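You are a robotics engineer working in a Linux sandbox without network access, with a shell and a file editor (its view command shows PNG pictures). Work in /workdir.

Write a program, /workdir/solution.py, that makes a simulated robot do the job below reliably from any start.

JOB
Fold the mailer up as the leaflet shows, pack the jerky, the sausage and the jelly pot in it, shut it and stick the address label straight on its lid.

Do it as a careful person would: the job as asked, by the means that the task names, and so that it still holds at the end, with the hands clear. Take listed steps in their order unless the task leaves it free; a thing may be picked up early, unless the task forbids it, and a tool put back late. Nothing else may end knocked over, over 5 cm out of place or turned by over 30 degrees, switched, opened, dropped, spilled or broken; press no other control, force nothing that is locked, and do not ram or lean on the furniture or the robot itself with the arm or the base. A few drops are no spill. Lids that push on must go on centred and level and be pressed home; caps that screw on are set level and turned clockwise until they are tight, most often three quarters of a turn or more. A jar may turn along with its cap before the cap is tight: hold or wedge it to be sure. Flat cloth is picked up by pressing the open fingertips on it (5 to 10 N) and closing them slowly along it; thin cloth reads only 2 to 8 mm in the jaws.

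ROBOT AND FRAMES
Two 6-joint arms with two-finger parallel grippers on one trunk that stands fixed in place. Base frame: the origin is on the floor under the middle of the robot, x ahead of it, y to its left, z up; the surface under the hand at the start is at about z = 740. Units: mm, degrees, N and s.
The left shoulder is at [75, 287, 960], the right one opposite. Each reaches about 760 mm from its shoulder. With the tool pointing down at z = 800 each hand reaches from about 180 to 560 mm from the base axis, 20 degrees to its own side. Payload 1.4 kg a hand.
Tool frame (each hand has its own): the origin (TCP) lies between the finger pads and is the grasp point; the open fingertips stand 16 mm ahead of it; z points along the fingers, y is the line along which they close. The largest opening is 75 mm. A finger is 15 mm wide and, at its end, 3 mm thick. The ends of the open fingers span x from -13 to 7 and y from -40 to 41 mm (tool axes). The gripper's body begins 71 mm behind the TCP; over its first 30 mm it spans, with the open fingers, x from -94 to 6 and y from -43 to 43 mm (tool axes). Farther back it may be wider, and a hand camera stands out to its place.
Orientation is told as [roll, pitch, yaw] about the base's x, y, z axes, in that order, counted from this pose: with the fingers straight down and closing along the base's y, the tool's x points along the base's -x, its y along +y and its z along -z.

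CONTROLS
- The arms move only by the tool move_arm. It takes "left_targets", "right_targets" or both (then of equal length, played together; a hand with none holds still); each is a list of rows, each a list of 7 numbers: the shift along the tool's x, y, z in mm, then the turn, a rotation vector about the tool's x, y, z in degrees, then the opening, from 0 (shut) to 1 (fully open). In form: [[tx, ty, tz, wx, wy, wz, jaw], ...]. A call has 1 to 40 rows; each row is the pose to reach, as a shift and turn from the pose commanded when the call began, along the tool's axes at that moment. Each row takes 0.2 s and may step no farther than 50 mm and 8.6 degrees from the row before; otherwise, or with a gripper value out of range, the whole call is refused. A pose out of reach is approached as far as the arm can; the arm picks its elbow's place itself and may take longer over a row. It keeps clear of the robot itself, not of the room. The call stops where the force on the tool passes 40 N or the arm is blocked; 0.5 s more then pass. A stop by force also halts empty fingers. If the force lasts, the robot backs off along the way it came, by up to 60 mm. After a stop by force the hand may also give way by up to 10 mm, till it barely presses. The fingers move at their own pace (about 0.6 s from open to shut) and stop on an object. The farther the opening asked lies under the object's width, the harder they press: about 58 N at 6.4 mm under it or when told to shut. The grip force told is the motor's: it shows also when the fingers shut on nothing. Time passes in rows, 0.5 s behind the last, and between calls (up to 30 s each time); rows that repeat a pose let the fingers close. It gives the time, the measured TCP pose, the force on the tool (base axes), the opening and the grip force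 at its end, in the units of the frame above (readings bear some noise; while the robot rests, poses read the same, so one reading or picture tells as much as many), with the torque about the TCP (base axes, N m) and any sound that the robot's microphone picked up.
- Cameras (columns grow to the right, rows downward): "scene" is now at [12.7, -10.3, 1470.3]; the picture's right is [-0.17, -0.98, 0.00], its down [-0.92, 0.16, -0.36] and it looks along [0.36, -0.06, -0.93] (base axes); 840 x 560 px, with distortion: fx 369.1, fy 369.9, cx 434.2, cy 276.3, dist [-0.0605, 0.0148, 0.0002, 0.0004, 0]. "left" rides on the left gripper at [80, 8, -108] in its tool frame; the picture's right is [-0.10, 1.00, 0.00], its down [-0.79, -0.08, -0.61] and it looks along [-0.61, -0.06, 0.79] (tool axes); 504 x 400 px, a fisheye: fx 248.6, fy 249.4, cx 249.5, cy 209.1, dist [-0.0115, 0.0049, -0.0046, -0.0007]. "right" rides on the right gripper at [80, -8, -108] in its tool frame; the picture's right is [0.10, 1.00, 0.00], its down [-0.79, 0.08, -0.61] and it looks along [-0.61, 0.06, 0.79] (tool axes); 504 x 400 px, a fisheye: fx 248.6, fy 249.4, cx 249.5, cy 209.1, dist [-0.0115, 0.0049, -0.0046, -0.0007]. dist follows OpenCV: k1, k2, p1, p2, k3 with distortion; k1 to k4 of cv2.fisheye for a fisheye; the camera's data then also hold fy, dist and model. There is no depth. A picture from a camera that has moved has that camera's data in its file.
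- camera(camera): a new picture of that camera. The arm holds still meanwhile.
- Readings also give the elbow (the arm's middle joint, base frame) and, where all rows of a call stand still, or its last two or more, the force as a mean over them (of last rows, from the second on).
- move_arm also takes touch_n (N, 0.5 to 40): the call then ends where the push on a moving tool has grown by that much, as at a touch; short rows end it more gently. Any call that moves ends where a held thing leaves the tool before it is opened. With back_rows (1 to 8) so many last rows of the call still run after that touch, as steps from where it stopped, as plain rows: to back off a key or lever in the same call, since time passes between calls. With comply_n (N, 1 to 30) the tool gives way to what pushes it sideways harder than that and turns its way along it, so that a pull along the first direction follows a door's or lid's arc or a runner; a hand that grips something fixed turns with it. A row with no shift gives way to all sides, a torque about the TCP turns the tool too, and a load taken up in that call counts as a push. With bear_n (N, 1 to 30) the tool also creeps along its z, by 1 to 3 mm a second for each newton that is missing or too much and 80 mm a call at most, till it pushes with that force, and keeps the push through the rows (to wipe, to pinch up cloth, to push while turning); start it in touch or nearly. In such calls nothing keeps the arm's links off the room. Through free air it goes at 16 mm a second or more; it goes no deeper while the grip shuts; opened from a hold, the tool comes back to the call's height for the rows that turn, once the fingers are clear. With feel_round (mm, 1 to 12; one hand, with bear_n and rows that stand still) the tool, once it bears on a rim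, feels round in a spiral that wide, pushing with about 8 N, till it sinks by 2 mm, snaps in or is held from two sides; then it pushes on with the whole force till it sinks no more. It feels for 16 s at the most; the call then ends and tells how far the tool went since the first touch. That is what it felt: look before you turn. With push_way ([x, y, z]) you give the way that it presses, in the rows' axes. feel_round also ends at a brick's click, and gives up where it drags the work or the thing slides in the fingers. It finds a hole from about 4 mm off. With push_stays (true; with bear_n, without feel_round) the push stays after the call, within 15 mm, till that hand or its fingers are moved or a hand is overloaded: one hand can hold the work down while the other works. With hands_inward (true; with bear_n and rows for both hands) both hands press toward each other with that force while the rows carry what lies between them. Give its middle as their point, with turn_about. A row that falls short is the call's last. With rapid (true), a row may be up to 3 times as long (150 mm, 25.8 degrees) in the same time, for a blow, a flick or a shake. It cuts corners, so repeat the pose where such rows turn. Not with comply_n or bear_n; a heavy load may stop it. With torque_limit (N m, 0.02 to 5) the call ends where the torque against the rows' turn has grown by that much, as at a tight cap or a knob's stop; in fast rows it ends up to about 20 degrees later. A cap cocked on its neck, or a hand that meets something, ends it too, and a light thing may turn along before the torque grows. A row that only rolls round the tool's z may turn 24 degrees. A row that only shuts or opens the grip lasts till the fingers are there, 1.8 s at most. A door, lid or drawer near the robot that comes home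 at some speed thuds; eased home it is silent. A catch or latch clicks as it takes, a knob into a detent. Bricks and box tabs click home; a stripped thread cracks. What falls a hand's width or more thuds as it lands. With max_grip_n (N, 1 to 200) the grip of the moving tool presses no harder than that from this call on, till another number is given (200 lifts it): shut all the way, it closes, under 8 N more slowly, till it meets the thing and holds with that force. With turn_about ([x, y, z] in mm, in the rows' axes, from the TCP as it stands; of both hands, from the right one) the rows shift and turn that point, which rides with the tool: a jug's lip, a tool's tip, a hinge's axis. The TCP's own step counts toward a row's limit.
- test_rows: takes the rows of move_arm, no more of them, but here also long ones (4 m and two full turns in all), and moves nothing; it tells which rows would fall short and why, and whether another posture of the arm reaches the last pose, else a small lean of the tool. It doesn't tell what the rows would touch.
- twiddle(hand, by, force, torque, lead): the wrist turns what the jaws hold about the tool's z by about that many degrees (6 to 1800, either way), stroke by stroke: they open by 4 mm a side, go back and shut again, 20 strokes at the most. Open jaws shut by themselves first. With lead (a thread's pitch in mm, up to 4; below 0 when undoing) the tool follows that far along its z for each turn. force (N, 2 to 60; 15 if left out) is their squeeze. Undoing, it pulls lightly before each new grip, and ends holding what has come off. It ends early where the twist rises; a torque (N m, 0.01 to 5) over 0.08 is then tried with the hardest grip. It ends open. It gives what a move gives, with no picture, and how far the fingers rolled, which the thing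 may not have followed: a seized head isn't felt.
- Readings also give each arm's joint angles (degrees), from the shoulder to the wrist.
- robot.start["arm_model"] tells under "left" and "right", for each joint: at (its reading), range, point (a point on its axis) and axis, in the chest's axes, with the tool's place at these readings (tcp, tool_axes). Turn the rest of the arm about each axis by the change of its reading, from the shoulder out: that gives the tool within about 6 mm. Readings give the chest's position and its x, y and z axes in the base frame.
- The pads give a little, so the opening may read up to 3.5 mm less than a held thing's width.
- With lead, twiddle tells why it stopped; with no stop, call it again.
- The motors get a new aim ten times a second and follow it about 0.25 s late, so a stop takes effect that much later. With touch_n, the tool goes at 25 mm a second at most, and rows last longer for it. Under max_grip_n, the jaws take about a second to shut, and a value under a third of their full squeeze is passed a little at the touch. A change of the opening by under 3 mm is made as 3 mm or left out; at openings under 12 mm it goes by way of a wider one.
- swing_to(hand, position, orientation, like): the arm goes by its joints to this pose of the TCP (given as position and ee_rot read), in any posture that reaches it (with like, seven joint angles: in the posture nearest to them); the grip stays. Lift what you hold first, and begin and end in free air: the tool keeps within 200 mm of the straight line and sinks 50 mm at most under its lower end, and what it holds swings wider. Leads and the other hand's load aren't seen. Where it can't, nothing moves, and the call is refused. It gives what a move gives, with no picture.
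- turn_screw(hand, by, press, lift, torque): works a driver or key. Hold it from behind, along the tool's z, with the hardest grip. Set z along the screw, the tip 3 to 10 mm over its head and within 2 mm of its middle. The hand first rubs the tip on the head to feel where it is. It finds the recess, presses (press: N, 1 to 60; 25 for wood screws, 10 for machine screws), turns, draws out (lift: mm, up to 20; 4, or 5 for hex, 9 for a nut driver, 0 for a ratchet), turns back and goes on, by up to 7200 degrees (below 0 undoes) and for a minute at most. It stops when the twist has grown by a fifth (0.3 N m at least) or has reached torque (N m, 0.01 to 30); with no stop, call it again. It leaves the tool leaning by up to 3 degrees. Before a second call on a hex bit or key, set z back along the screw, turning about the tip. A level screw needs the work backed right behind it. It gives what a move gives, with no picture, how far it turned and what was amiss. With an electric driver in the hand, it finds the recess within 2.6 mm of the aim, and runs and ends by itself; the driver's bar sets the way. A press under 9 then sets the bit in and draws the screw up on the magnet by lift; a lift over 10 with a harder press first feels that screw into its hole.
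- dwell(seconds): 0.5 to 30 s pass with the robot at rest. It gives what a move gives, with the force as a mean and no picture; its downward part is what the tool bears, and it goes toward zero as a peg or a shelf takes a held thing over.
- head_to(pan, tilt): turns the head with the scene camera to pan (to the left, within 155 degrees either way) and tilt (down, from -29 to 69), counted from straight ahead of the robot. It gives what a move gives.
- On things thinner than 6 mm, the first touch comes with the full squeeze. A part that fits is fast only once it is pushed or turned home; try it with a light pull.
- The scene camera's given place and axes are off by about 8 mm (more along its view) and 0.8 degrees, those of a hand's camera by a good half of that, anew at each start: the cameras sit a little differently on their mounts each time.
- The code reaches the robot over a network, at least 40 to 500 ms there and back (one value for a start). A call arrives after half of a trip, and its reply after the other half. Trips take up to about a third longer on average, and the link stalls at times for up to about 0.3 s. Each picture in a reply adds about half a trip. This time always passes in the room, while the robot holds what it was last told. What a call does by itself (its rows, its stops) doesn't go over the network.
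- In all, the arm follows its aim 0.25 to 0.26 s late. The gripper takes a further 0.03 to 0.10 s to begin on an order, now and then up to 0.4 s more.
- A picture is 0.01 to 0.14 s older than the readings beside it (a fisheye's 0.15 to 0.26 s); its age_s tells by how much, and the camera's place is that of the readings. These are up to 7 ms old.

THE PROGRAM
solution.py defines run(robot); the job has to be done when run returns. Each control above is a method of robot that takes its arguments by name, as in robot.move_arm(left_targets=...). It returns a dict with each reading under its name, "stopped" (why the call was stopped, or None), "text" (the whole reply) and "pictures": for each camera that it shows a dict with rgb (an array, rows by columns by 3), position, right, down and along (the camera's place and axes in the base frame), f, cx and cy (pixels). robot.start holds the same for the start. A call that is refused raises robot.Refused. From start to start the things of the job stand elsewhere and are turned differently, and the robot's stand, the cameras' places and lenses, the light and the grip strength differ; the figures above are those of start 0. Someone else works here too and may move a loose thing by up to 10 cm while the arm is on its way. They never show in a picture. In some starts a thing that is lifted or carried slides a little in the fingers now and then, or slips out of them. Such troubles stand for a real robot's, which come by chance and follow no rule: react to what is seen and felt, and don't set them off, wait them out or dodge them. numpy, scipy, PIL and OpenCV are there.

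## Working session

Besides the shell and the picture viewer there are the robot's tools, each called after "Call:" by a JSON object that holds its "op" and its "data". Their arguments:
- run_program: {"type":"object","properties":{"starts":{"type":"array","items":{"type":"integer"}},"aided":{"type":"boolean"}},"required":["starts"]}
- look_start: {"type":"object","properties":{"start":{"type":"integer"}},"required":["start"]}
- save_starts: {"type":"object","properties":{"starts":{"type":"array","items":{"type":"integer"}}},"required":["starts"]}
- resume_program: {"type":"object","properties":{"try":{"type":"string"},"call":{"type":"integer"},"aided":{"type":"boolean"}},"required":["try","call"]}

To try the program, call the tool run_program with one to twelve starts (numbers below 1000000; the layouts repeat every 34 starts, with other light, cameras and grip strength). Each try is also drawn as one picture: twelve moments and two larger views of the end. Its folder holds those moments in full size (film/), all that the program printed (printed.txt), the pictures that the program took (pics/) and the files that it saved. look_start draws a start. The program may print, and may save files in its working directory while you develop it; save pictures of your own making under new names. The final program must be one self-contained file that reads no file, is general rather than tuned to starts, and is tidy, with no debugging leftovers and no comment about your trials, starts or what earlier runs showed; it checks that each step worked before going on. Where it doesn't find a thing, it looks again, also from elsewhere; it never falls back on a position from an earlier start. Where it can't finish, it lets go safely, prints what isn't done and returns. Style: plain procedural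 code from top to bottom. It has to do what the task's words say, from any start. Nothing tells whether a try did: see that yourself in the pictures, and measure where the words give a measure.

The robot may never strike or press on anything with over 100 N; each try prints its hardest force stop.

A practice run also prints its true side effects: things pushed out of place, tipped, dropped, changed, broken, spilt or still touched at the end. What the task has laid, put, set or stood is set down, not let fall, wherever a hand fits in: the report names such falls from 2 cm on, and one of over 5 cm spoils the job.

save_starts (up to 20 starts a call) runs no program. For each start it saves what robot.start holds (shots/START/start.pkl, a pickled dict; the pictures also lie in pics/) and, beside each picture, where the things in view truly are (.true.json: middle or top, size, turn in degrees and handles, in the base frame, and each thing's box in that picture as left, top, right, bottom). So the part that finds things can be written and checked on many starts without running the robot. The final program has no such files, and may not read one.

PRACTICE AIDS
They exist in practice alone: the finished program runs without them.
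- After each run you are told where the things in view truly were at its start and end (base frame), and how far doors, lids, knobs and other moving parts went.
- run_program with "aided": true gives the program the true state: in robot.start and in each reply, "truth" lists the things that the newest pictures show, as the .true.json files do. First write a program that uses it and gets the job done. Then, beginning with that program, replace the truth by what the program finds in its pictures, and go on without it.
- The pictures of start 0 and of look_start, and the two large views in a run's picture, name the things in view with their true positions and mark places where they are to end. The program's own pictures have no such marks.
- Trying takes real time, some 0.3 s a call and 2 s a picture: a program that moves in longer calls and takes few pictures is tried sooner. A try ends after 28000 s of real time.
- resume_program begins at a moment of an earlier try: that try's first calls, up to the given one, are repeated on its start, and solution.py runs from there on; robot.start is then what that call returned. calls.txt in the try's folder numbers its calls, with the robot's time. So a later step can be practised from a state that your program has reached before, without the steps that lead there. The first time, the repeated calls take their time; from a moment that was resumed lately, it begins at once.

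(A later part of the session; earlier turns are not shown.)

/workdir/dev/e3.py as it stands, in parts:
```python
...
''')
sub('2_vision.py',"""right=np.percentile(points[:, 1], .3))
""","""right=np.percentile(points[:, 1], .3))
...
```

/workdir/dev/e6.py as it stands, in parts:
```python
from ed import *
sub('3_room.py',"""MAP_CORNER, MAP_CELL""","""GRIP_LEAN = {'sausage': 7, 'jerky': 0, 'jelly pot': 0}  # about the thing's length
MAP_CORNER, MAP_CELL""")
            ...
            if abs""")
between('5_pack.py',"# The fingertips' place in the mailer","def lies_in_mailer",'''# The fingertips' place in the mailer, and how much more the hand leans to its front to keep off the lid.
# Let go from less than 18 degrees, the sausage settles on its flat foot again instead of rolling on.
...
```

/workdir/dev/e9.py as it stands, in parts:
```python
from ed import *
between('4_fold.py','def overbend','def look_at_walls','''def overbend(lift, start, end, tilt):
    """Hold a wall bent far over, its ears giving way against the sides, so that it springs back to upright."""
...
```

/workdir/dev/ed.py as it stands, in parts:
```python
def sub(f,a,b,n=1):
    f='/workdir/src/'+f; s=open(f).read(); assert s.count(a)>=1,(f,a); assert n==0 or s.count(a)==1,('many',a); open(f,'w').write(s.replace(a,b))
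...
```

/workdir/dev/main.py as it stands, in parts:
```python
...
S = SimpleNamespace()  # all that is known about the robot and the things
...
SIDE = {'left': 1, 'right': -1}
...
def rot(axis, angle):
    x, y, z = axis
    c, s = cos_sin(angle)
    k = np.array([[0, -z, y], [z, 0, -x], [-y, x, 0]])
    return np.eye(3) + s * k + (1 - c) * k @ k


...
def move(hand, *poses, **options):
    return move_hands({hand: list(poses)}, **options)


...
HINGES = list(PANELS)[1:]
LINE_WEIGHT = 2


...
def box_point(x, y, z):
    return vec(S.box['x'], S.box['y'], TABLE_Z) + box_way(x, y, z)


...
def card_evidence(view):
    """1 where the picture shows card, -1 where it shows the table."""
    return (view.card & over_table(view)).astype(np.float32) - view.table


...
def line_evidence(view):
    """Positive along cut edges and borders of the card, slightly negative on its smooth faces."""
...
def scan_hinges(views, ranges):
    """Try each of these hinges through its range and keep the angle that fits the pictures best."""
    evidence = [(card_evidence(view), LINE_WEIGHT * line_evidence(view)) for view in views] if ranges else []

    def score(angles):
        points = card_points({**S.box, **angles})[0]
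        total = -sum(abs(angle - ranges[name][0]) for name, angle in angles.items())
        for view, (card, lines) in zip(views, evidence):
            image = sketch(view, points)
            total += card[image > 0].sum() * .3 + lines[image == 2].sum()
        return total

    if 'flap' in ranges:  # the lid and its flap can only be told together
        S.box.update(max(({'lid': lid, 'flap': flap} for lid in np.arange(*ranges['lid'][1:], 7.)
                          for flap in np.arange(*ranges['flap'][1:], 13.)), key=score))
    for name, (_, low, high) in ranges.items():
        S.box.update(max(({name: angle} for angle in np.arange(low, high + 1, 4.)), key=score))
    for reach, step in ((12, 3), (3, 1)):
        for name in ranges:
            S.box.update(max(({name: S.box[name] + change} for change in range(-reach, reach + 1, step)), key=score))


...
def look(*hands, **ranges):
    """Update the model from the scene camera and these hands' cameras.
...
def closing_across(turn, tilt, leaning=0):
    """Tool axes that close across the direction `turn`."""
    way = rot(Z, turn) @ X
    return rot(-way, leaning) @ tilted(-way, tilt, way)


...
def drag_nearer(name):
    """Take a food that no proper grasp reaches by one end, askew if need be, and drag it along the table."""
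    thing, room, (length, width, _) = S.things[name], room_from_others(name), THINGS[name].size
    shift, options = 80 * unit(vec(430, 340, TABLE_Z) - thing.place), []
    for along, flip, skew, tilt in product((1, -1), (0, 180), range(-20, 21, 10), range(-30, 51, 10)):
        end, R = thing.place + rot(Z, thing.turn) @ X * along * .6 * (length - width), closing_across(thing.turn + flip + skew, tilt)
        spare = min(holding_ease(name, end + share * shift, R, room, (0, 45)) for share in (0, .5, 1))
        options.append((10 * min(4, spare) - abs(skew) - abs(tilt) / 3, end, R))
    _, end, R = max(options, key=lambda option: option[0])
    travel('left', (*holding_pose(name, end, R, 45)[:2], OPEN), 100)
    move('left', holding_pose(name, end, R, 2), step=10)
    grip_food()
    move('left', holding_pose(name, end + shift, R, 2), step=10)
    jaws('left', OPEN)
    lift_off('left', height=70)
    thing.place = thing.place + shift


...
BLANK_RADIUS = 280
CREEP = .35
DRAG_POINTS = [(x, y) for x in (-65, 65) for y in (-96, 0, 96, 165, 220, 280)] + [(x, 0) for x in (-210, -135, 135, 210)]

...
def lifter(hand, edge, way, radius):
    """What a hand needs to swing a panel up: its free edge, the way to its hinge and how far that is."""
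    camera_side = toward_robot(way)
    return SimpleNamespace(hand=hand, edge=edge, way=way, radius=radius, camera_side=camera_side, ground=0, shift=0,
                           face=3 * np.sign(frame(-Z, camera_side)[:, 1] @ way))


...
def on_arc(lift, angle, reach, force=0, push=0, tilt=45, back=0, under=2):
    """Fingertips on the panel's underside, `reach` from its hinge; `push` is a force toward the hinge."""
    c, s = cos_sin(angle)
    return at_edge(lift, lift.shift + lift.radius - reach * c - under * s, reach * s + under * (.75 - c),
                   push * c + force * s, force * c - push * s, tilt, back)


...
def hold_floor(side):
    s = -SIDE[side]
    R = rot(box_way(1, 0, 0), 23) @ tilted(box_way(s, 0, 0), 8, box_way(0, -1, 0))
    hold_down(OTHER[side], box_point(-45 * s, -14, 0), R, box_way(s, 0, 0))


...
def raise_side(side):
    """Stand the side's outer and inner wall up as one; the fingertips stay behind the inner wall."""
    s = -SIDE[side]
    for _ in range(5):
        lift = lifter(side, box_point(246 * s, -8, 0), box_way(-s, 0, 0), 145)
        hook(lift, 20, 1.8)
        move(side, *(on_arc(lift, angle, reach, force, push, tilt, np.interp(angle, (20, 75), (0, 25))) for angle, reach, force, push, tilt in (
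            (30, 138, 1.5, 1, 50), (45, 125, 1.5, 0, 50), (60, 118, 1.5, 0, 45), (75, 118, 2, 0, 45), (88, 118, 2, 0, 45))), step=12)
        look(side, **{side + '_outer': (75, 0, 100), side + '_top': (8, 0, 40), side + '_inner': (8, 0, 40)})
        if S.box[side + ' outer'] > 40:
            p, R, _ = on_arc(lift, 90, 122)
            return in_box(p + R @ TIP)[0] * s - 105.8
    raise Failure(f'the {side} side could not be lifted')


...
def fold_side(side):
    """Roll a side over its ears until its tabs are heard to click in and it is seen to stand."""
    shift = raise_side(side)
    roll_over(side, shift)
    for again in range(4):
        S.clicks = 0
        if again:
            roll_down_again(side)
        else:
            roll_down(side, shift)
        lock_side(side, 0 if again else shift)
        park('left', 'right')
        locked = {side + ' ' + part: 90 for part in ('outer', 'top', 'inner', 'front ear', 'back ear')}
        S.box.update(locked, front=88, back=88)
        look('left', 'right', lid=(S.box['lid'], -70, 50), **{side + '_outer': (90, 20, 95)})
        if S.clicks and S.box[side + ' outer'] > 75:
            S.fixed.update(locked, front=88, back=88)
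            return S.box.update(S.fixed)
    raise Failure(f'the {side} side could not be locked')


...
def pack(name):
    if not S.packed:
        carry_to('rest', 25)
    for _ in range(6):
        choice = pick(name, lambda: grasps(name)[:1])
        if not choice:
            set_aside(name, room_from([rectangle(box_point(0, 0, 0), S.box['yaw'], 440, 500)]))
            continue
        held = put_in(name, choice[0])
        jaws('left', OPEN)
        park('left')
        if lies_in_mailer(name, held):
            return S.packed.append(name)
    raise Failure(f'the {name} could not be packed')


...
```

```bash
cd /workdir; cat src/6_close.py src/7_label.py src/9_run.py; cat dev/harness.py dev/stub.py dev/build.py
```

```text
# ---------------------------------------------------------------- shutting the lid

LID_HINGE = vec(0, 62.5, 70.7)
LID_LENGTH = 119


def lid_opening():
    return 180 - S.box['back'] - S.box['lid']


def lid_axes(opening):
    """The way along the lid and the way its inner face looks, when it stands open by this angle."""
    c, s = cos_sin(opening)
    return vec(0, -c, s), vec(0, -s, -c)


def both_hands(pose, stages, **options):
    move_hands({hand: [pose(hand, *stage) for stage in stages] for hand in SIDE}, **options)


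def look_at_lid(**expected):
    ranges = {'lid': (-60, 95), 'flap': (-10, 120), 'left wing': (-10, 110), 'right wing': (-10, 110)}
    S.box.update({name.replace('_', ' '): angle for name, angle in expected.items()})
    park('left', 'right')
    look('left', 'right', **{name: (S.box[name], *limits) for name, limits in ranges.items()})


def pinching_wing(hand, opening, fold, gap, back=0):
    """Jaws on both faces of a wing that is folded by this angle."""
    s = -SIDE[hand]
    c, n = cos_sin(fold)
    along, inward = lid_axes(opening)
    point = LID_HINGE + 90 * s * X + 72 * along + 36 * (c * s * X + n * inward)
    along, inward = lid_axes(min(opening, 102 - gap / 15))
    out = c * s * X + n * inward
    z = -unit(along + out)
    return tip(box_point(*(point - back * z)), frame(box_way(*z), box_way(*out)), gap)


def crease_wings():
    """Bend the wings past square, one at a time, as the hands would meet between them."""
    for _ in range(4):
        opening, folds = lid_opening(), {hand: S.box[hand + ' wing'] for hand in SIDE}
        if min(folds.values()) > 50:
            return
        for hand in SIDE:
            travel(hand, pinching_wing(hand, opening, folds[hand], OPEN, 55))
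        move_hands({hand: [pinching_wing(hand, opening, folds[hand], OPEN)] for hand in SIDE}, step=15)
        move_hands({hand: [pinching_wing(hand, opening / 2 + 51, folds[hand], 40), pinching_wing(hand, 102, folds[hand], 8)]
                    for hand in SIDE}, step=10)
        move_hands({hand: [(None, None, 0)] for hand in SIDE}, max_grip_n=30)
        move_hands({hand: [pinching_wing(hand, 102, fold, 0) for fold in np.linspace(folds[hand], 88, 4)] for hand in SIDE},
                   step=10, turn=6)
        for first in SIDE:
            move_hands({hand: [pinching_wing(hand, 102, 118 if hand == first else 66, 0)] for hand in SIDE}, step=10, turn=6)
            dwell(2)
        both_hands(pinching_wing, [(102, 64, 0)], step=15)
        move_hands({hand: [(None, None, 40)] for hand in SIDE}, max_grip_n=200)
        both_hands(pinching_wing, [(102, 64, 40, 55)], step=15)
        both_hands(lambda hand: (box_point(-230 * SIDE[hand], 0, 210), None, None), [()])
        look_at_lid(left_wing=63, right_wing=63)
    raise Failure('the wings of the lid could not be folded in')


def pinching_flap(opening, fold, slope, gap, back=0):
    """The left jaws on both faces of the tuck flap; `slope` is theirs, counted like the lid's opening."""
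    z = -.866 * lid_axes(slope)[0] + .5 * X
    point = LID_HINGE - 15 * X + LID_LENGTH * lid_axes(opening)[0] + 30 * lid_axes(opening - fold)[0]
    return tip(box_point(*(point - back * z)), frame(box_way(*z), box_way(-1, 0, 0)), gap)


def bend_flap():
    """Pinch the tuck flap, stand the lid up by it and bend it past square."""
    opening, fold = lid_opening(), S.box['flap']
    slope = min(70, opening - fold)
    travel('left', pinching_flap(min(opening, 105), fold, min(50, slope), OPEN, 50))
    move('left', pinching_flap(opening, fold, slope, OPEN, 50), pinching_flap(opening, fold, slope, OPEN), step=15)
    if opening < 95:
        move('left', *(pinching_flap(angle, fold, angle - fold, 20) for angle in np.linspace(opening, 105, 4)), step=10)
    else:
        move('left', pinching_flap(opening / 2 + 55, fold / 2 + 10, slope / 2 + 40, 40), pinching_flap(110, 25, 80, 8), step=10)
    jaws('left', 0, 30)
    move('left', pinching_flap(110, 50, 50, 0), pinching_flap(113, 80, 25, 0), pinching_flap(122, 110, 6, 0), step=10, turn=6)
    dwell(5)
    move('left', pinching_flap(116, 65, 50, 0), step=15)
    jaws('left', 40)
    move('left', pinching_flap(116, 65, 50, 40, 60), (box_point(-230, -40, 230), None, None), step=15)
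    look_at_lid(lid=-10, flap=62)


def crease_flap():
    for _ in range(4):
        bend_flap()
        if S.box['flap'] > 42:
            return
    raise Failure('the tuck flap could not be folded in')


def steering_wing(hand, opening, fold, reach, gap, force=0, drag=0, off=0, up=0):
    """One open finger presses a wing inward, `reach` from its hinge, while the other drives the lid."""
    s = -SIDE[hand]
    (c, n), (along, inward) = cos_sin(fold), lid_axes(opening)
    out, push = c * s * X + n * inward, c * inward - n * s * X
    R = rot(box_way(1, 0, 0), np.interp(opening, (30, 100), (38, 5))) @ rot(Z, 16 * s) @ \
        tilted(box_way(-s, 0, 0), 32, box_way(-s, 0, 0))
    point = LID_HINGE + s * (90 + off) * X + np.interp(opening, (40, 80), (80, 68)) * along + reach * out - 2 * push + up * Z
    pose = tip(box_point(*point), R, gap, x=6, y=np.sign(R[:, 1] @ box_way(*inward)) * (gap / 2 + 1.5))
    return lean(hand, pose, box_way(*(force * push + drag * inward)))


def enter_wings():
    """Lower the lid with the wings held in, so far that they stay caught between the side walls."""
    opening = max(lid_opening(), 78)
    for hand in SIDE:
        travel(hand, steering_wing(hand, opening, 62, 46, 70, off=70))
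    both_hands(steering_wing, [(opening, 62, 46, 70, 0, 0, 10), (opening - 2, 75, 46, 68, 1),
                               (opening - 6, 90, 45, 58, 1.5), (opening - 8, 104, 43, 50, 2)], step=10)
    both_hands(steering_wing, [stage for stage in (
        (90, 104, 42, 48, 2, .4), (75, 103, 40, 46, 2, .7), (60, 103, 38, 44, 2, 1), (48, 102, 36, 42, 1.8, 1),
        (32, 96, 34, 42, 1.5, 1.2)) if stage[0] < opening - 8], step=10)
    both_hands(steering_wing, [(24, 91, 24, 28, .5, 1.8)], step=8)
    dwell(4)
    both_hands(steering_wing, [(36, 88, 26, 40), (46, 88, 34, 60, 0, 0, 25), (46, 88, 34, 60, 0, 0, 70, 30)], step=10)
    look_at_lid(lid=40, left_wing=88, right_wing=88)


def behind_corner(x, y, z, push=0, down=0):
    R = rot(box_way(1, 0, 0), 10) @ tilted(box_way(-1, 0, 0), 40, box_way(0, -1, 0))
    return lean('right', tip(box_point(x, y, z), R, 0, x=7), box_way(0, -push, -down))


def over_flap(opening, fold, slope=None, gap=None, on_lid=False, down=0, up=0):
    """The left jaws astride the ridge of lid and flap: on both, or with this slope and gap on one of them."""
    (along, inward), (flap_along, flap_inward) = lid_axes(opening), lid_axes(opening - fold)
    front = LID_HINGE + LID_LENGTH * along + 48 * flap_along - 2 * flap_inward
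    back = LID_HINGE + (LID_LENGTH - 48) * along - 2 * inward
    across, gap = (vec(0, *cos_sin(slope)), gap) if gap else (unit(back - front), np.linalg.norm(back - front))
    middle = back - across * gap / 2 if on_lid else front + across * gap / 2
    R = frame(box_way(.45, across[2], -across[1]), box_way(-1, 0, 0))
    return lean('left', tip(box_point(*(middle + vec(50, 0, up))), R, gap, x=6), -down * Z)


def tuck_flap():
    """Squeeze the flap in so that it clears the front wall, and press the lid home.

    The right fingertips stand on the table behind the mailer, which would else be shoved away.
    """
    travel('right', behind_corner(120, 90, 110))
    move('right', behind_corner(90, 85, 12), step=20)
    move('right', behind_corner(90, 66, 6, 1), behind_corner(90, 66, 0, 1, 7), step=5)
    opening, fold = lid_opening(), S.box['flap']
    slope, low = 50 - opening, max(40, opening - 8)
    travel('left', over_flap(opening, fold - 10, slope, OPEN, up=30), 210)
    move('left', over_flap(opening, fold - 10, slope, OPEN), step=10)
    follow('left', [*(over_flap(opening, bend, slope, OPEN) for bend in np.linspace(fold + 5, 94, 4)),
                    *(over_flap(*angles) for angles in np.linspace((opening, 100), (low, 118), 4)),
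                    *(over_flap(angle, 118) for angle in np.arange(low - 3, 30, -3)),
                    *(over_flap(angle, 0, slope, gap, True) for angle, slope, gap in (
                        (28, 28, 54), (26, 26, 54), (24, 22, 54), (22, 18, 54), (20, 14, 55), (17, 12, 62), (14, 12, 72)))], 8)
    move('left', *(over_flap(0, 0, 12, 72, True, force) for force in (5, 10)), step=8)
    dwell(10)
    blocked = 68 < where('left')[2] - TABLE_Z < 82
    move('left', *(over_flap(0, 0, 12, 72, True, up=height) for height in (10, 130)), step=20)
    move('right', behind_corner(92, 72, 8), behind_corner(120, 90, 110), step=15)
    look_at_lid(lid=90, flap=89, left_wing=89, right_wing=89)
    if blocked and lid_opening() < 20:
        raise Failure('something in the mailer keeps its lid from going down')


def raise_lid(opening):
    """Lift the lid by a fingertip under its flap."""
    R = tilted(box_way(1, 0, 0), 65, box_way(0, -1, 0))

    def under(angle, aside=0, force=0, down=0):
        point = LID_HINGE + LID_LENGTH * lid_axes(angle)[0] + 48 * lid_axes(angle - S.box['flap'])[0]
        return lean('left', tip(box_point(*(point - vec(64 + aside, 0, down))), R, 0), force * Z)

    start = lid_opening()
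    travel('left', under(start, 90, down=28), 130)
    move('left', under(start, down=28), *(under(angle, force=1.5) for angle in np.linspace(start, opening, 5)), step=10)
    dwell(3)
    move('left', under(opening - 20, down=15), under(opening - 20, 90, down=15), step=15)
    look_at_lid(lid=100 - opening)


def shut_lid():
    for _ in range(10):
        opening = lid_opening()
        if opening < 8 and S.box['flap'] > 75:
            S.fixed.update({'back': 90, 'lid': 91, 'flap': 89, 'left wing': 89, 'right wing': 89})
            return S.box.update(S.fixed)
        if opening < 38:
            raise_lid(52)
        elif opening < 63:
            tuck_flap()
        elif opening < 85:  # a wing rests on a side wall
            bend_flap()
        else:
            enter_wings()
    raise Failure('the lid could not be shut')


# ---------------------------------------------------------------- the label

LABEL_SPOT = vec(25, 0, 69)  # on the lid, beside the print
LABEL_REACH = 68  # of the held label beyond the fingertips
LABEL_DROOP = 5
LABELLING_X = 460


def push_mailer_away():
    """The hand that lays the label needs room before the mailer. Two fingertips push it there and square it."""
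    way = rot(Z, 3) @ X
    for _ in range(4):
        lack, wall = LABELLING_X - S.box['x'], box_point(0, -68, 25)
        if lack < 15 and S.box['yaw'] > -93:
            return

        def at(ahead, up=0, force=0):
            return lean('left', tip(wall + ahead * way + up * Z, tilted(way, 8, -way), 70), force * way)

        lack = np.clip(lack - 22, 0, 70)
        travel('left', at(-30, 85))
        move('left', at(-30), at(0, 0, 2), at(lack, 0, 2.5), step=12)
        move('left', at(lack - 25, 5), at(lack - 25, 85), step=20)
        S.box['x'], S.box['y'], _ = box_point(0, 0, 0) + (lack + 22) * way
        park('left')
        look('left')


def label_grip(way, point, tilt, swing, camera, gap):
    """The right hand's lower fingertip at `point`. The plane between the jaws dips toward `way`; the hand swings in it."""
    R = tilted(way, tilt, camera * np.cross(Z, way))
    upward = np.sign(R[2, 1])
    return tip(point, rot(upward * R[:, 1], swing) @ R, gap, y=-upward * gap / 2)


def taking_poses(grip, label):
    """Under the label's free end, up with it between the jaws, and off its backing."""
    way = label_way(label)
    end = label.place + THINGS['label'].face * Z - 42 * way
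    return [label_grip(way, end + ahead * way + height * Z, *grip, gap) for ahead, height, gap in (
        (-12, 40, 45), (-12, -12, 45), (13, -20, 45), (13, -10, 45), (11, -2, 45), (13, 6, 45),
        *((13, 6, gap) for gap in range(40, -1, -5)), (13, 6, 0), (18, 20, 0), (26, 40, 0), (30, 65, 0), (30, 78, 0))]


def laying_poses(grip, reach=LABEL_REACH, aside=0):
    """The label's far end onto the lid, the rest after it, and the fingers out from under it."""
    (c, s), far = cos_sin(50), 40
    return [label_grip(box_way(0, 1, 0), box_point(*(LABEL_SPOT + (aside, far - back, height))), tilt, *grip[1:], gap)
            for back, height, tilt, gap in (
                (reach * s, reach * c + 35, 50, 0), (reach * s, reach * c + 12, 50, 0), (reach * s, reach * c, 50, 0),
                (reach * .88, 30, 55, 0), (reach * .95, 16, 58, 0), (reach * .98, 7, 60, 0),
                (reach * .98, 7, 60, 8), (reach * .98, 7, 60, 16), (92, 7, 60, 16), (100, 70, 45, 16))]


def showing_pose(grip):
    return label_grip(box_way(0, 1, 0), box_point(25, -20, 150), 75, *grip[1:], 0)


def best_grip(label):
    """The ease, in taking and laying, of the best tilt, swing and camera's side for the label; and those."""
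    options = []
    for grip in product((45, 40, 35, 30), range(-15, 46, 15), (1, -1)):
        poses = *taking_poses(grip, label), showing_pose(grip), *laying_poses(grip)
        room = min(8, *(ease('right', pose) for pose in poses))
        options.append((3 * room + grip[0] - .3 * abs(grip[1]), room, grip))
    return max(options)[1:]


def shifted(thing, shift):
    return SimpleNamespace(place=thing.place + shift, turn=thing.turn)


def way_out_for_feeder(label):
    """How far to the right the feeder has to slide for its label to be within reach; None if it can stay."""
    right = np.cross(label_way(label), Z)
    shifts = [distance * right for distance in range(160, -1, -20)
              if not distance or label.place[1] - distance > S.table.right + 90]
    eases = [best_grip(shifted(label, shift))[0] for shift in shifts]
    return shifts[np.argmax(eases)] if eases[-1] < min(-3, max(eases)) else None


def slide_feeder(label, shift):
    """Push the feeder that carries this label sideways with two fingertips."""
    way = unit(shift)
    side = label.place + 42 * label_way(label) - 60 * way + 25 * Z

    def at(ahead, up=0):
        return tip(side + ahead * way + up * Z, tilted(way, 25, way), 70, x=7)

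    travel('right', at(-20, 85))
    move('right', at(-20), at(0), step=10)
    for _ in range(40):
        ahead = (where('right', vec(7, 0, TIP[2])) - side) @ way
        if ahead > shift @ way - 7:
            break
        follow('right', [at(ahead + 10)], 25)
    move('right', at(ahead - 30), at(ahead - 30, 85), step=20)
    park('right')


def take_label():
    """Peel the label off its feeder; gives the grip, or None if the feeder was not where it was thought to be."""
    before = S.things['label']
    _, grip = best_grip(before)
    p, R, gap = taking_poses(grip, before)[0]
    travel('right', (p + vec(50, 0, 20), R, gap), 130)
    move('right', (p, R, gap))
    seen = find_thing(take_picture('right'), 'label', before.place, 60)
    if not seen or seen.score < .65:
        park('right')
        locate('label', before.place)
        return None
    S.things['label'] = seen
    if np.linalg.norm(seen.place - before.place) > 15 or abs(wrap(2 * (seen.turn - before.turn))) > 16:
        return None
    poses = taking_poses(grip, seen)
    move('right', *poses[1:3], step=10)
    move('right', *poses[3:], step=4)
    return grip


def held_label(grip):
    """Show the label to the scene camera: how far it is turned, reaches out and lies to the left, or None."""
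    travel('right', showing_pose(grip), 150)
    view = take_picture('scene')
    p, R = true_pose('right', read_joints('right'), S.errors['right'])
    upward, fingertips = R[:, 1] * np.sign(R[2, 1]), p + R @ TIP
    along = rot(upward, -grip[1]) @ R[:, 2]
    plane = np.column_stack([along, np.cross(upward, along), upward]) @ rot(Y, LABEL_DROOP)
    layers, middle = [colour(view, 'white')], fingertips + (LABEL_REACH - 42) * plane[:, 0]
    _, middle, turn = match(view, layers, label_stencil, middle, 24, range(-40, 41, 5), 3, plane)
    score, middle, turn = match(view, layers, label_stencil, middle, 6, turn + np.arange(-5, 5.1, .5), 1, plane)
    ahead, aside, _ = (middle - fingertips) @ plane @ rot(Z, turn)
    return (turn, np.clip(ahead + 42, 60, 80), aside) if score > .35 else None


def press_label(y, gap):
    """The left fingertips over the label and pressing on it: shut on its middle line, or open near its edges."""
    way = box_way(0, 1, 0) if gap else box_way(1, 0, 0)
    point, R = box_point(*(LABEL_SPOT + y * Y)), tilted(way, 35, -way)
    return tip(point + 12 * Z, R, gap), lean('left', tip(point, R, gap), -6 * Z)


def lay_label(grip):
    """Lay the label on the lid, true to its edges, and pin it while the fingers leave; tells whether it was held."""
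    held = held_label(grip)
    if not held:
        return False
    turn, reach, aside = held
    poses = laying_poses((grip[0], grip[1] - turn, grip[2]), reach, aside)
    move('right', *poses[:2], step=10)
    move('right', *poses[2:6], step=4)
    over, down = press_label(15, 0)
    beside = (over[0] + box_way(-130, 15, 25), *over[1:])
    travel('left', beside)
    move('left', over, step=20)
    move('left', down, step=10)
    move('right', *poses[6:9], step=3)
    move('left', over, beside, step=15)
    move('right', poses[9], step=15)
    return True


def stick_label():
    push_mailer_away()
    home = locate('label', S.things['label'].place)
    shift = way_out_for_feeder(home)
    if shift is not None:
        slide_feeder(home, shift)
        S.things['label'] = shifted(home, shift)
    for _ in range(4):
        grip = take_label()
        laid = grip and lay_label(grip)
        park('right')
        if laid:
            break
    else:
        raise Failure('the label could not be brought to the lid')
    for gap, rows in ((0, (0, -18, -36, 36)), (40, (36, 18, 0, -18, -36))):
        for y in rows:
            over, down = press_label(y, gap)
            move('left', over, step=20)
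            move('left', down, down, over, step=10)
    lift_off('left', height=60)
    park('left')
    if shift is not None:
        slide_feeder(S.things['label'], -shift)
    view = look('left', 'right')[0]
    label = find_thing(view, 'label', box_point(*LABEL_SPOT), 60, LABEL_SPOT[2] - THINGS['label'].face)
    if not label or abs(wrap(2 * (label.turn - S.box['yaw'] - 90))) > 10:
        raise Failure('the label is not seen to lie straight on the lid')


# ---------------------------------------------------------------- the job

STEPS = (
    ('finding the blank', calibrate),
    ('making room', make_room),
    ('laying out the blank', lay_out_blank),
    ('folding up the front wall', fold_front_wall),
    ('folding up the back wall', fold_back_wall),
    ('folding in the right ears', lambda: fold_ears('right')),
    ('locking the right side', lambda: fold_side('right')),
    ('folding in the left ears', lambda: fold_ears('left')),
    ('locking the left side', lambda: fold_side('left')),
    ('packing the sausage', lambda: pack('sausage')),
    ('packing the jerky', lambda: pack('jerky')),
    ('packing the jelly pot', lambda: pack('jelly pot')),
    ('folding in the wings of the lid', crease_wings),
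    ('folding in the tuck flap', crease_flap),
    ('shutting the lid', shut_lid),
    ('sticking the label on', stick_label),
)


def begin(robot):
    S.robot, S.reply = robot, robot.start
    S.command = {hand: (*read_pose(hand), min(OPEN, jaw_gap(hand))) for hand in SIDE}
    S.errors = {'scene': np.zeros(6), 'left': np.zeros(15), 'right': np.zeros(15)}
    S.adrift, S.things, S.packed, S.fixed, S.clicks = set(SIDE), {}, [], {}, 0
    S.walls, S.wariness = np.full(2, np.inf), dict.fromkeys(FOODS, 0)


def let_go():
    """Set down a food that the left hand may hold, and take both hands away."""
    if S.command['left'][2] == 0 and jaw_gap('left') > 25:
        p, R, _ = commanded('left')
        move('left', (p - Z * (where('left')[2] - TABLE_Z - 8), R, None), step=5, touch_n=8)
    move_hands({hand: [(None, None, np.clip(jaw_gap(hand) + 15, 35, OPEN))] for hand in SIDE})
    lift_off(*SIDE)
    park(*SIDE)


def run(robot):
    begin(robot)
    for number, (_, step) in enumerate(STEPS):
        try:
            step()
        except Failure as failure:
            print(f'Stopped: {failure}. Not done:', ', '.join(name for name, _ in STEPS[number:]))
            with suppress(Failure):
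                let_go()
            return
    print('The mailer is folded, packed, shut and labelled.')
import sys,os,glob,pickle,time,traceback; sys.path.insert(0,'/workdir/dev')
import numpy as np, cv2, main
from main import *
np.set_printoptions(precision=1,suppress=True,linewidth=200)
SH={'front':('front wall','F'),'back':('back wall','B'),'lid':('lid','lid'),'flap':('tuck flap','tf')}
for s in('left','right'):
    for a,b,c in(('front ear','front ear','fe'),('back ear','back ear','be'),('wing','lid wing','w'),('outer','outer wall','o'),('top','wall top','t'),('inner','inner wall','i')): SH[f'{s} {a}']=(f'{s} {b}',s[0]+c)
H=SimpleNamespace(n=0,truth={},now={},last={},verbose=0,dump=0,k=0)
def tang(n):
    t=H.now.get('mailer '+SH[n][0]); return t['now'] if t else None
def changes():
    o=[]; m=H.now.get('mailer')
    if m:
        v=(*m['centre'],m['yaw'],m['tilt'])
        if np.abs(np.subtract(v,H.last.get('M',0))).max()>1.5: H.last['M']=v; o.append('M%.0f,%.0f,%.0f y%.0f t%.0f'%(v[0],v[1],v[2]-741,v[3],v[4]))
    for n in SH:
        a=tang(n)
        if a is not None and abs(a-H.last.get(n,0))>1.4: H.last[n]=a; o.append(f'{SH[n][1]}={a:.0f}')
    for n in FOODS+('address label','label feeder'):
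        t=H.now.get(n)
        if t and n not in getattr(S,'packed',()):
            v=(*t['centre'],t['yaw'],t['tilt'])
            if np.abs(np.subtract(v,H.last.get(n,0))).max()>2: H.last[n]=v; o.append(n[:5]+'%.0f,%.0f,%.0f y%.0f t%.0f'%(v[0],v[1],v[2]-740,v[3],v[4]))
    return ' '.join(o)
def caller():
    f=[x for x in traceback.extract_stack() if x.filename.endswith('main.py') and x.name not in('call','send','move','move_hands','jaws','dwell','take_picture','travel','park','look','follow','lift_off','both_hands','<listcomp>')]
    return f'{f[-1].name[:12]}:{f[-1].lineno}' if f else ''
class Spy:
    def __init__(s,r): s.r=r; s.start=r.start; s.Refused=r.Refused
    def __getattr__(s,n):
        def f(**k):
            r=getattr(s.r,n)(**k); H.n+=1
            if r.get('truth') is not None: H.now={t['name']:t for t in r['truth']}; H.truth.update(H.now)
            c=changes(); x=[f'{k}:{r[k]}'[:150] for k in r if 'out of reach' in k or k=='heard']+([f"STOP {r['stopped']}"[:110]] if r.get('stopped') else [])
            if (c and n!='camera') or x or (H.verbose and n=='move_arm'):
                hs=[h for h in SIDE if h+'_targets' in k]; old=S.reply; t=''
                if hs and hasattr(S,'box'):
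                    S.reply=r; t=' '.join(f"{h[0]}{in_box(where(h)).round().astype(int)}g{jaw_gap(h):.0f}".replace('  ',' ') for h in hs); S.reply=old
                print(f"  {H.n} {caller()} {c}",t,*x)
            elif c: print(f"  {H.n} seen {c}")
            return r
        return f
def overlay(v,lines=True):
    im=v.rgb[...,::-1].copy(); g=np.log(.45)/np.log(np.clip(np.median(im)/255,.1,.8)); im=(255*(im/255.)**min(1,g)).astype(np.uint8)
    im=cv2.resize(im,None,fx=2,fy=2,interpolation=cv2.INTER_CUBIC); uv=project(v,card_points(S.box)[0])*2+.5
    for p in np.split(uv,RIM_ENDS)*lines: cv2.polylines(im,[(p*16).astype(np.int32)],True,(0,255,0),1,cv2.LINE_AA,4)
    return im
_look=main.look
def look(*a,**k):
    t0=time.process_time(); before=dict(S.box); V=_look(*a,**k); m=H.truth.get('mailer'); o=''
    if m:
        T={n:(H.truth.get('mailer '+SH[n][0]) or {}).get('now') for n in SH}
        o=f"err {S.box['x']-m['centre'][0]:.1f},{S.box['y']-m['centre'][1]:.1f},{wrap(S.box['yaw']-m['yaw']):.1f} "+' '.join(f"{SH[n][1]}={S.box[n]:.0f}/{T[n]:.0f}" for n in SH if T[n] is not None and (abs(S.box[n]-T[n])>3 or (n.replace(' ','_') in k or n in k) and abs(T[n]-before[n])>3))
    else: o=f"{S.box['x']:.0f},{S.box['y']:.0f},{S.box['yaw']:.0f} "+' '.join(f"{SH[n][1]}={S.box[n]:.0f}" for n in SH if abs(S.box[n]-before[n])>3)
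    print(f"  {H.n} LOOK {caller()} d{disagreement(V[0]):.3f} {time.process_time()-t0:.1f}s",o)
    est=dict(S.box)
    if H.cheat:
        for n in SH:
            if tang(n) is not None or SH[n][0] and H.truth.get('mailer '+SH[n][0]): S.box[n]=H.truth['mailer '+SH[n][0]]['now']
    if H.dump: pickle.dump(dict(before=before,after=est,a=a,k=k,table=S.table,truth=dict(H.truth),views=[{x:y for x,y in vars(v).items() if not(isinstance(y,np.ndarray) and y.ndim==2 and y.size>9)} for v in V]),open(f'look{H.n:04d}.pkl','wb'))
    return V
main.look=look
_ft=main.find_thing
def find_thing(view,name,*a,**k):
    f=_ft(view,name,*a,**k); t=H.now.get('address label' if name=='label' else name)
    print(f"  {H.n} find {name} {view.camera}",f and f"{f.score:.2f} "+(f"err {(f.place-t['centre'])[:2]} {wrap(2*(f.turn-t['yaw']-90*(name=='label')))/2*(name!='jelly pot'):.0f}" if t else f"{f.place[:2]} {f.turn}")); return f
main.find_thing=find_thing
_hl=main.held_label
def held_label(g):
    r=_hl(g); print('  held',g,r); return r
main.held_label=held_label
def key(r): return vec(r['time'],sum(r['left_position']),sum(r['right_position']),sum(r['left_ee_rot']),sum(r['right_ee_rot']))
def drive(robot,stop=99,verbose=0,dump=1,steps=None,after=None,cheat=0):
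    begin(Spy(robot)); k=0; out=sys.stdout; t00=time.time(); log=[]
    if robot.start['time']>0:
        d=lambda f:np.abs((vec(*map(float,os.path.basename(f)[:-4].split('_')))-key(robot.start))*[.5,3,3,3,3]).sum()-1e-5*(os.path.getmtime(f)-time.time())
        f=min(glob.glob('/workdir/dev/ck2/*.pkl'),key=d); a,b=pickle.load(open(f,'rb')); vars(S).update(a); vars(H).update(b); k=H.k; print('checkpoint',round(d(f),1),k,H.n)
    H.verbose=verbose; H.cheat=cheat; H.dump=dump; steps=steps or main.STEPS
    sys.stdout=open('log.txt','w')
    try:
        for i in range(k,len(steps)+1):
            H.k=i
            if i: pickle.dump(({k:v for k,v in vars(S).items() if k not in('robot','reply')},vars(H)),open('/workdir/dev/ck2/%.1f_%.1f_%.1f_%.1f_%.1f.pkl'%tuple(key(S.reply)),'wb'))
            log.append(f'{i}@{H.n}')
            if i>=min(stop,len(steps)): break
            print(f"== {i} {steps[i][0]} call {H.n} t{S.reply['time']:.0f} real {time.time()-t00:.0f}"); steps[i][1]()
        if after: after()
    except Failure as e: print('FAILURE',e); log.append(f'FAILURE {e}')
    except Exception: traceback.print_exc(file=sys.stdout); log.append(traceback.format_exc()[-500:])
    finally: sys.stdout.close(); sys.stdout=out
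    print(*log,f'real {time.time()-t00:.0f}s')
import sys; sys.path.insert(0,'/workdir/dev')
from harness import *
from harness import drive
def run(robot): drive(robot)
import glob
open('/workdir/dev/main.py','w').write(''.join(open(f).read() for f in sorted(glob.glob('/workdir/src/*.py'))).rstrip()+'\n')
```

```bash
cd /workdir/dev; cat ed.py; cat > e10.py <<'EOF'
from ed import *
sub('2_vision.py',"LINE_WEIGHT = 2\n","")
sub('2_vision.py',"(card_evidence(view), LINE_WEIGHT * line_evidence(view))","(card_evidence(view), 2 * line_evidence(view))")
sub('3_room.py',"""        end, R = thing.place + rot(Z, thing.turn) @ X * along * .6 * (length - width), closing_across(thing.turn + flip + skew, tilt)
""","""        end = thing.place + rot(Z, thing.turn) @ X * along * .6 * (length - width)
        R = closing_across(thing.turn + flip + skew, tilt)
""")
sub('3_room.py',"CREEP = .35\n","CREEP = .35  # how much farther dragging fingertips go than the card\n")
sub('4_fold.py',"""        move(side, *(on_arc(lift, angle, reach, force, push, tilt, np.interp(angle, (20, 75), (0, 25))) for angle, reach, force, push, tilt in (
            (30, 138, 1.5, 1, 50), (45, 125, 1.5, 0, 50), (60, 118, 1.5, 0, 45), (75, 118, 2, 0, 45), (88, 118, 2, 0, 45))), step=12)
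""","""        move(side, *(on_arc(lift, *stage, back=np.interp(stage[0], (20, 75), (0, 25))) for stage in stages), step=12)
""")
sub('4_fold.py',"""    s = -SIDE[side]
    for _ in range(5):
        lift = lifter(side, box_point(246 * s""","""    s = -SIDE[side]
    stages = (30, 138, 1.5, 1, 50), (45, 125, 1.5, 0, 50), (60, 118, 1.5, 0, 45), (75, 118, 2, 0, 45), (88, 118, 2, 0, 45)
    for _ in range(5):
        lift = lifter(side, box_point(246 * s""")
sub('4_fold.py',"""        look('left', 'right', lid=(S.box['lid'], -70, 50), **{side + '_outer': (90, 20, 95)})
        if S.clicks and S.box[side + ' outer'] > 75:
            S.fixed.update(locked, front=88, back=88)
            return S.box.update(S.fixed)
""","""        look('left', 'right', lid=(S.box['lid'], -70, 50), **{side + '_outer': (90, 20, 95)})
        if S.clicks and S.box[side + ' outer'] > 75:
            S.fixed.update(locked, front=88, back=88)
            S.box.update(S.fixed)
            return
""")
sub('5_pack.py',"            return S.packed.append(name)\n","            S.packed.append(name)\n            return\n")
sub('6_close.py',"            return S.box.update(S.fixed)\n","            S.box.update(S.fixed)\n            return\n")
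EOF
python e10.py; python build.py; awk 'length>125{print FILENAME":"FNR": "length}' main.py; python - <<'EOF'
import ast,re
src=open('/workdir/dev/main.py').read(); t=ast.parse(src)
names=[n.name for n in t.body if isinstance(n,(ast.FunctionDef,ast.ClassDef))]+[x.id for n in t.body if isinstance(n,ast.Assign) for tt in n.targets for x in ast.walk(tt) if isinstance(x,ast.Name)]
for n in names:
    if len(re.findall(r'\b'+n+r'\b',src))<2: print('unused',n)
import collections
print([n for n,c in collections.Counter(names).items() if c>1])
for f in t.body:
    if isinstance(f,ast.FunctionDef):
        st={x.id for x in ast.walk(f) if isinstance(x,ast.Name) and isinstance(x.ctx,ast.Store)}|{a.arg for a in ast.walk(f) if isinstance(a,ast.arg)}
        ld={x.id for x in ast.walk(f) if isinstance(x,ast.Name) and isinstance(x.ctx,ast.Load)}
        if st-ld-{'_'}: print(f.name,st-ld-{'_'})
import builtins
allst={x.id for x in ast.walk(t) if isinstance(x,ast.Name) and isinstance(x.ctx,ast.Store)}|{a.arg for a in ast.walk(t) if isinstance(a,ast.arg)}|{n.name for n in ast.walk(t) if isinstance(n,(ast.FunctionDef,ast.ClassDef))}
imp={a.asname or a.name for n in t.body if isinstance(n,(ast.Import,ast.ImportFrom)) for a in n.names}
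G=set(names)|imp|set(dir(builtins))
for f in t.body:
    if isinstance(f,ast.FunctionDef):
        st={x.id for x in ast.walk(f) if isinstance(x,ast.Name) and isinstance(x.ctx,ast.Store)}|{a.arg for a in ast.walk(f) if isinstance(a,ast.arg)}|{n.name for n in ast.walk(f) if isinstance(n,(ast.FunctionDef,ast.ExceptHandler))}
        ld={x.id for x in ast.walk(f) if isinstance(x,ast.Name) and isinstance(x.ctx,ast.Load)}
        if ld-st-G: print('undefined',f.name,ld-st-G)
EOF
ls /workdir/runs | tail -3; ls /workdir/runs/116_start40 | head -8; head -5 /workdir/runs/116_start40/calls.txt; df -h /workdir | tail -1
```

```text
def sub(f,a,b,n=1):
    f='/workdir/src/'+f; s=open(f).read(); assert s.count(a)>=1,(f,a); assert n==0 or s.count(a)==1,('many',a); open(f,'w').write(s.replace(a,b))
def between(f,a,b,new):
    f='/workdir/src/'+f; s=open(f).read(); i=s.index(a); j=s.index(b,i+1) if b else len(s); open(f,'w').write(s[:i]+new+s[j:])
main.py:1367: 127
main.py:1369: 130
main.py:1373: 128
main.py:1792: 128
main.py:1794: 126
main.py:1870: 127
[]
116_start55
116_start56
116_start57
calls.txt
film
film.png
log.txt
look0051.pkl
look0104.pkl
look0113.pkl
look0122.pkl
1 1.1 s head_to
2 4.6 s move_arm
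3 5.5 s swing_to
4 11.0 s move_arm
5 11.8 s swing_to
/dev/vda        252G  9.5G   72G  12% /
```

```bash
cd /workdir; cp dev/main.py solution.py; cp dev/main.py dev/final_v1.py; python -c "import solution; print(len(solution.STEPS))"
```

```text
16
```

Call:
{"op": "run_program", "data": {"starts": [58,60,61,62,63,64,66,74,81,82,83,89], "aided": false}}

```text
start 58: the program ran to its end; ended at 725 s after 448 calls; force stops 0; side effects: none; picture: runs/117_start58/film.png
truly, at the start (base frame, mm): mailer middle [381.0, -169.0, 741.0], turned -79.0 degrees; jerky middle [488.0, 208.0, 750.0], turned 167.0 degrees; mailer inside top [385.0, -168.0, 743.0], turned -79.0 degrees; sausage middle [339.0, 181.0, 758.0], turned 168.0 degrees; jelly pot middle [477.0, 85.0, 759.0], turned -150.0 degrees; address label middle [319.0, -485.0, 815.0], turned -86.0 degrees; mailer front wall middle [287.0, -187.0, 741.0], turned to 0.0 degrees (shut 90.0, open 0.0); mailer left front ear middle [265.0, -63.0, 741.0], turned to -0.0 degrees (shut 90.0, open 0.0); mailer left outer wall middle [357.0, -36.0, 741.0], turned to -0.0 degrees (shut 90.0, open 0.0); mailer right front ear middle [311.0, -309.0, 742.0], turned to -0.0 degrees (shut 90.0, open 0.0); mailer left wall top middle [350.0, 1.0, 741.0], turned to 0.0 degrees (shut 90.0, open 0.0); mailer back wall middle [476.0, -151.0, 741.0], turned to 0.0 degrees (shut 90.0, open 0.0); mailer right outer wall middle [406.0, -302.0, 741.0], turned to -0.0 degrees (shut 90.0, open 0.0); mailer left inner wall middle [343.0, 38.0, 741.0], turned to 0.0 degrees (shut 90.0, open 0.0); mailer left back ear middle [452.0, -29.0, 741.0], turned to 0.0 degrees (shut 90.0, open 0.0); mailer right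 wall top middle [413.0, -339.0, 741.0], turned to 0.0 degrees (shut 90.0, open 0.0)
truly, at the end (base frame, mm): mailer middle [384.0, -29.0, 741.0], turned -90.0 degrees; jerky middle [552.0, 358.0, 750.0], turned -86.0 degrees; mailer inside top [388.0, -29.0, 743.0], turned -90.0 degrees; sausage middle [298.0, 385.0, 758.0], turned -102.0 degrees; jelly pot middle [232.0, 449.0, 759.0], turned -59.0 degrees; address label middle [319.0, -485.0, 815.0], turned -86.0 degrees; label feeder middle [360.0, -482.0, 777.0], turned -86.0 degrees; mailer right inner wall middle [384.0, -240.0, 742.0], turned to 0.1 degrees (shut 90.0, open 0.0); mailer right wall top middle [384.0, -202.0, 742.0], turned to 0.2 degrees (shut 90.0, open 0.0); mailer right lid wing middle [498.0, -144.0, 851.0], turned to 0.0 degrees (shut 90.0, open 0.0); mailer left inner wall middle [384.0, 182.0, 742.0], turned to 0.1 degrees (shut 90.0, open 0.0); mailer right front ear middle [347.0, -126.0, 777.0], turned to 90.1 degrees (shut 90.0, open 0.0); mailer right outer wall middle [384.0, -164.0, 742.0], turned to 0.0 degrees (shut 90.0, open 0.0); mailer right back ear middle [467.0, -148.0, 773.0], turned to -39.9 degrees (shut 90.0, open 0.0); mailer left wall top middle [384.0, 144.0, 742.0], turned to 0.2 degrees (shut 90.0, open 0.0); mailer left lid wing middle [498.0, 86.0, 851.0], turned to 0.0 degrees (shut 90.0, open 0.0)
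truly, parts that move: mailer front wall turns from 90 (shut) to 0 (open) degrees: 0 at the start, 0 to 153.6 on the way, 84.8 at the end; mailer left front ear turns from 90 (shut) to 0 (open) degrees: -0 at the start, -54 to 0.1 on the way, -29.2 at the end; mailer left outer wall turns from 90 (shut) to 0 (open) degrees: -0 at the start, -0 to 0.2 on the way, 0 at the end; mailer right front ear turns from 90 (shut) to 0 (open) degrees: -0 at the start, -54 to 151.9 on the way, 90.1 at the end; mailer left wall top turns from 90 (shut) to 0 (open) degrees: 0 at the start, 0 to 0.4 on the way, 0.2 at the end; mailer back wall turns from 90 (shut) to 0 (open) degrees: 0 at the start, 0 to 158.5 on the way, 83.9 at the end; mailer right outer wall turns from 90 (shut) to 0 (open) degrees: -0 at the start, -0 to -0 on the way, 0 at the end; mailer left inner wall turns from 90 (shut) to 0 (open) degrees: 0 at the start, 0 to 0.2 on the way, 0.1 at the end
Stopped: the right ears could not be folded in. Not done: folding in the right ears, locking the right side, folding in the left ears, locking the left side, packing the sausage, packing the jerky, packing the jelly pot, folding in the wings of the lid, folding in the tuck flap, shutting the lid, sticking the label on

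start 60: the program ran to its end; ended at 1475 s after 743 calls; force stops 0; side effects: none; picture: runs/117_start60/film.png
truly, at the start (base frame, mm): mailer middle [436.0, -138.0, 741.0], turned 26.0 degrees; jerky middle [477.0, 198.0, 750.0], turned 167.0 degrees; mailer inside top [434.0, -134.0, 743.0], turned 26.0 degrees; sausage middle [341.0, 436.0, 758.0], turned 1.0 degrees; jelly pot middle [367.0, 264.0, 759.0], turned 148.0 degrees; address label middle [509.0, -354.0, 815.0], turned -92.0 degrees; mailer left back ear middle [282.0, -107.0, 741.0], turned to 0.0 degrees (shut 90.0, open 0.0); mailer tuck flap middle [313.0, 115.0, 741.0], turned to -0.0 degrees (shut 90.0, open 0.0); mailer back wall middle [394.0, -51.0, 741.0], turned to -0.0 degrees (shut 90.0, open 0.0); mailer left outer wall middle [313.0, -197.0, 741.0], turned to 0.0 degrees (shut 90.0, open 0.0); mailer left lid wing middle [249.0, -16.0, 741.0], turned to 0.0 degrees (shut 90.0, open 0.0); mailer left wall top middle [279.0, -213.0, 741.0], turned to 0.0 degrees (shut 90.0, open 0.0); mailer lid middle [353.0, 34.0, 741.0], turned to -0.0 degrees (shut 90.0, open 0.0); mailer left inner wall middle [246.0, -229.0, 741.0], turned to 0.0 degrees (shut 90.0, open 0.0); mailer right lid wing middle [456.0, 84.0, 741.0], turned to 0.0 degrees (shut 90.0, open 0.0); mailer left front ear middle [364.0, -278.0, 741.0], turned to -0.0 degrees (shut 90.0, open 0.0)
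truly, at the end (base frame, mm): address label middle [471.0, -50.0, 810.0], turned -88.0 degrees; label feeder middle [550.0, -355.0, 777.0], turned -92.0 degrees; mailer right wall top middle [474.0, -122.0, 811.0], turned to 79.8 degrees (shut 90.0, open 0.0); mailer right outer wall middle [474.0, -125.0, 776.0], turned to 89.7 degrees (shut 90.0, open 0.0); mailer right inner wall middle [474.0, -118.0, 778.0], turned to 99.5 degrees (shut 90.0, open 0.0); mailer left wall top middle [466.0, 73.0, 810.0], turned to 94.6 degrees (shut 90.0, open 0.0); mailer left outer wall middle [466.0, 76.0, 776.0], turned to 89.6 degrees (shut 90.0, open 0.0); mailer left inner wall middle [466.0, 69.0, 776.0], turned to 84.8 degrees (shut 90.0, open 0.0); mailer front wall middle [409.0, -27.0, 776.0], turned to 89.5 degrees (shut 90.0, open 0.0); mailer lid middle [471.0, -25.0, 808.0], turned to 91.4 degrees (shut 90.0, open 0.0); mailer back wall middle [531.0, -22.0, 776.0], turned to 90.8 degrees (shut 90.0, open 0.0)
truly, parts that move: mailer left back ear turns from 90 (shut) to 0 (open) degrees: 0 at the start, -62.1 to 153.4 on the way, 89.5 at the end; mailer tuck flap turns from 90 (shut) to 0 (open) degrees: -0 at the start, -1.3 to 123.2 on the way, 88.5 at the end; mailer back wall turns from 90 (shut) to 0 (open) degrees: -0 at the start, -0 to 156.1 on the way, 90.8 at the end; mailer left outer wall turns from 90 (shut) to 0 (open) degrees: 0 at the start, 0 to 90.4 on the way, 89.6 at the end; mailer left lid wing turns from 90 (shut) to 0 (open) degrees: 0 at the start, 0 to 117.3 on the way, 89.1 at the end; mailer left wall top turns from 90 (shut) to 0 (open) degrees: 0 at the start, 0 to 99.3 on the way, 94.6 at the end; mailer lid turns from 90 (shut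) to 0 (open) degrees: -0 at the start, -71.2 to 91.5 on the way, 91.4 at the end; mailer left inner wall turns from 90 (shut) to 0 (open) degrees: 0 at the start, 0 to 104.2 on the way, 84.8 at the end
The mailer is folded, packed, shut and labelled.

start 61: the program ran to its end; ended at 1478 s after 773 calls; force stops 0; side effects: none; picture: runs/117_start61/film.png
truly, at the start (base frame, mm): mailer middle [354.0, 26.0, 741.0], turned -65.0 degrees; jerky middle [581.0, 316.0, 750.0], turned -22.0 degrees; mailer inside top [357.0, 28.0, 743.0], turned -65.0 degrees; sausage middle [388.0, 385.0, 758.0], turned 90.0 degrees; jelly pot middle [456.0, 392.0, 759.0], turned 144.0 degrees; address label middle [505.0, -354.0, 815.0], turned -100.0 degrees; label feeder middle [546.0, -362.0, 777.0], turned -100.0 degrees; mailer right front ear middle [322.0, -127.0, 741.0], turned to -0.0 degrees (shut 90.0, open 0.0); mailer right inner wall middle [444.0, -164.0, 741.0], turned to 0.0 degrees (shut 90.0, open 0.0); mailer right wall top middle [428.0, -130.0, 741.0], turned to 0.0 degrees (shut 90.0, open 0.0); mailer right outer wall middle [412.0, -96.0, 741.0], turned to 0.0 degrees (shut 90.0, open 0.0); mailer left inner wall middle [263.0, 217.0, 741.0], turned to 0.0 degrees (shut 90.0, open 0.0); mailer front wall middle [267.0, -15.0, 741.0], turned to 0.0 degrees (shut 90.0, open 0.0)
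truly, at the end (base frame, mm): address label middle [471.0, -51.0, 810.0], turned -87.0 degrees; label feeder middle [546.0, -362.0, 777.0], turned -100.0 degrees; mailer right wall top middle [475.0, -122.0, 810.0], turned to 93.7 degrees (shut 90.0, open 0.0); mailer right outer wall middle [475.0, -126.0, 776.0], turned to 89.6 degrees (shut 90.0, open 0.0); mailer right inner wall middle [475.0, -119.0, 776.0], turned to 85.7 degrees (shut 90.0, open 0.0); mailer left wall top middle [464.0, 73.0, 810.0], turned to 92.7 degrees (shut 90.0, open 0.0); mailer left outer wall middle [464.0, 76.0, 776.0], turned to 89.6 degrees (shut 90.0, open 0.0); mailer left inner wall middle [464.0, 69.0, 776.0], turned to 86.7 degrees (shut 90.0, open 0.0); mailer front wall middle [408.0, -28.0, 776.0], turned to 89.5 degrees (shut 90.0, open 0.0); mailer lid middle [470.0, -25.0, 808.0], turned to 91.4 degrees (shut 90.0, open 0.0); mailer back wall middle [530.0, -22.0, 776.0], turned to 90.8 degrees (shut 90.0, open 0.0)
truly, parts that move: mailer right front ear turns from 90 (shut) to 0 (open) degrees: -0 at the start, -50.9 to 148.1 on the way, 89.5 at the end; mailer right inner wall turns from 90 (shut) to 0 (open) degrees: 0 at the start, 0 to 109.5 on the way, 85.7 at the end; mailer right wall top turns from 90 (shut) to 0 (open) degrees: 0 at the start, 0 to 98.7 on the way, 93.7 at the end; mailer right outer wall turns from 90 (shut) to 0 (open) degrees: 0 at the start, 0 to 90.4 on the way, 89.6 at the end; mailer left inner wall turns from 90 (shut) to 0 (open) degrees: 0 at the start, 0 to 107.9 on the way, 86.7 at the end; mailer front wall turns from 90 (shut) to 0 (open) degrees: 0 at the start, 0 to 152.7 on the way, 89.5 at the end; mailer left back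 ear turns from 90 (shut) to 0 (open) degrees: 0 at the start, -70.7 to 154.8 on the way, 89.6 at the end; mailer left wall top turns from 90 (shut) to 0 (open) degrees: 0 at the start, 0 to 99.1 on the way, 92.7 at the end
The mailer is folded, packed, shut and labelled.

start 62: the program ran to its end; ended at 694 s after 422 calls; force stops 0; side effects: none; picture: runs/117_start62/film.png
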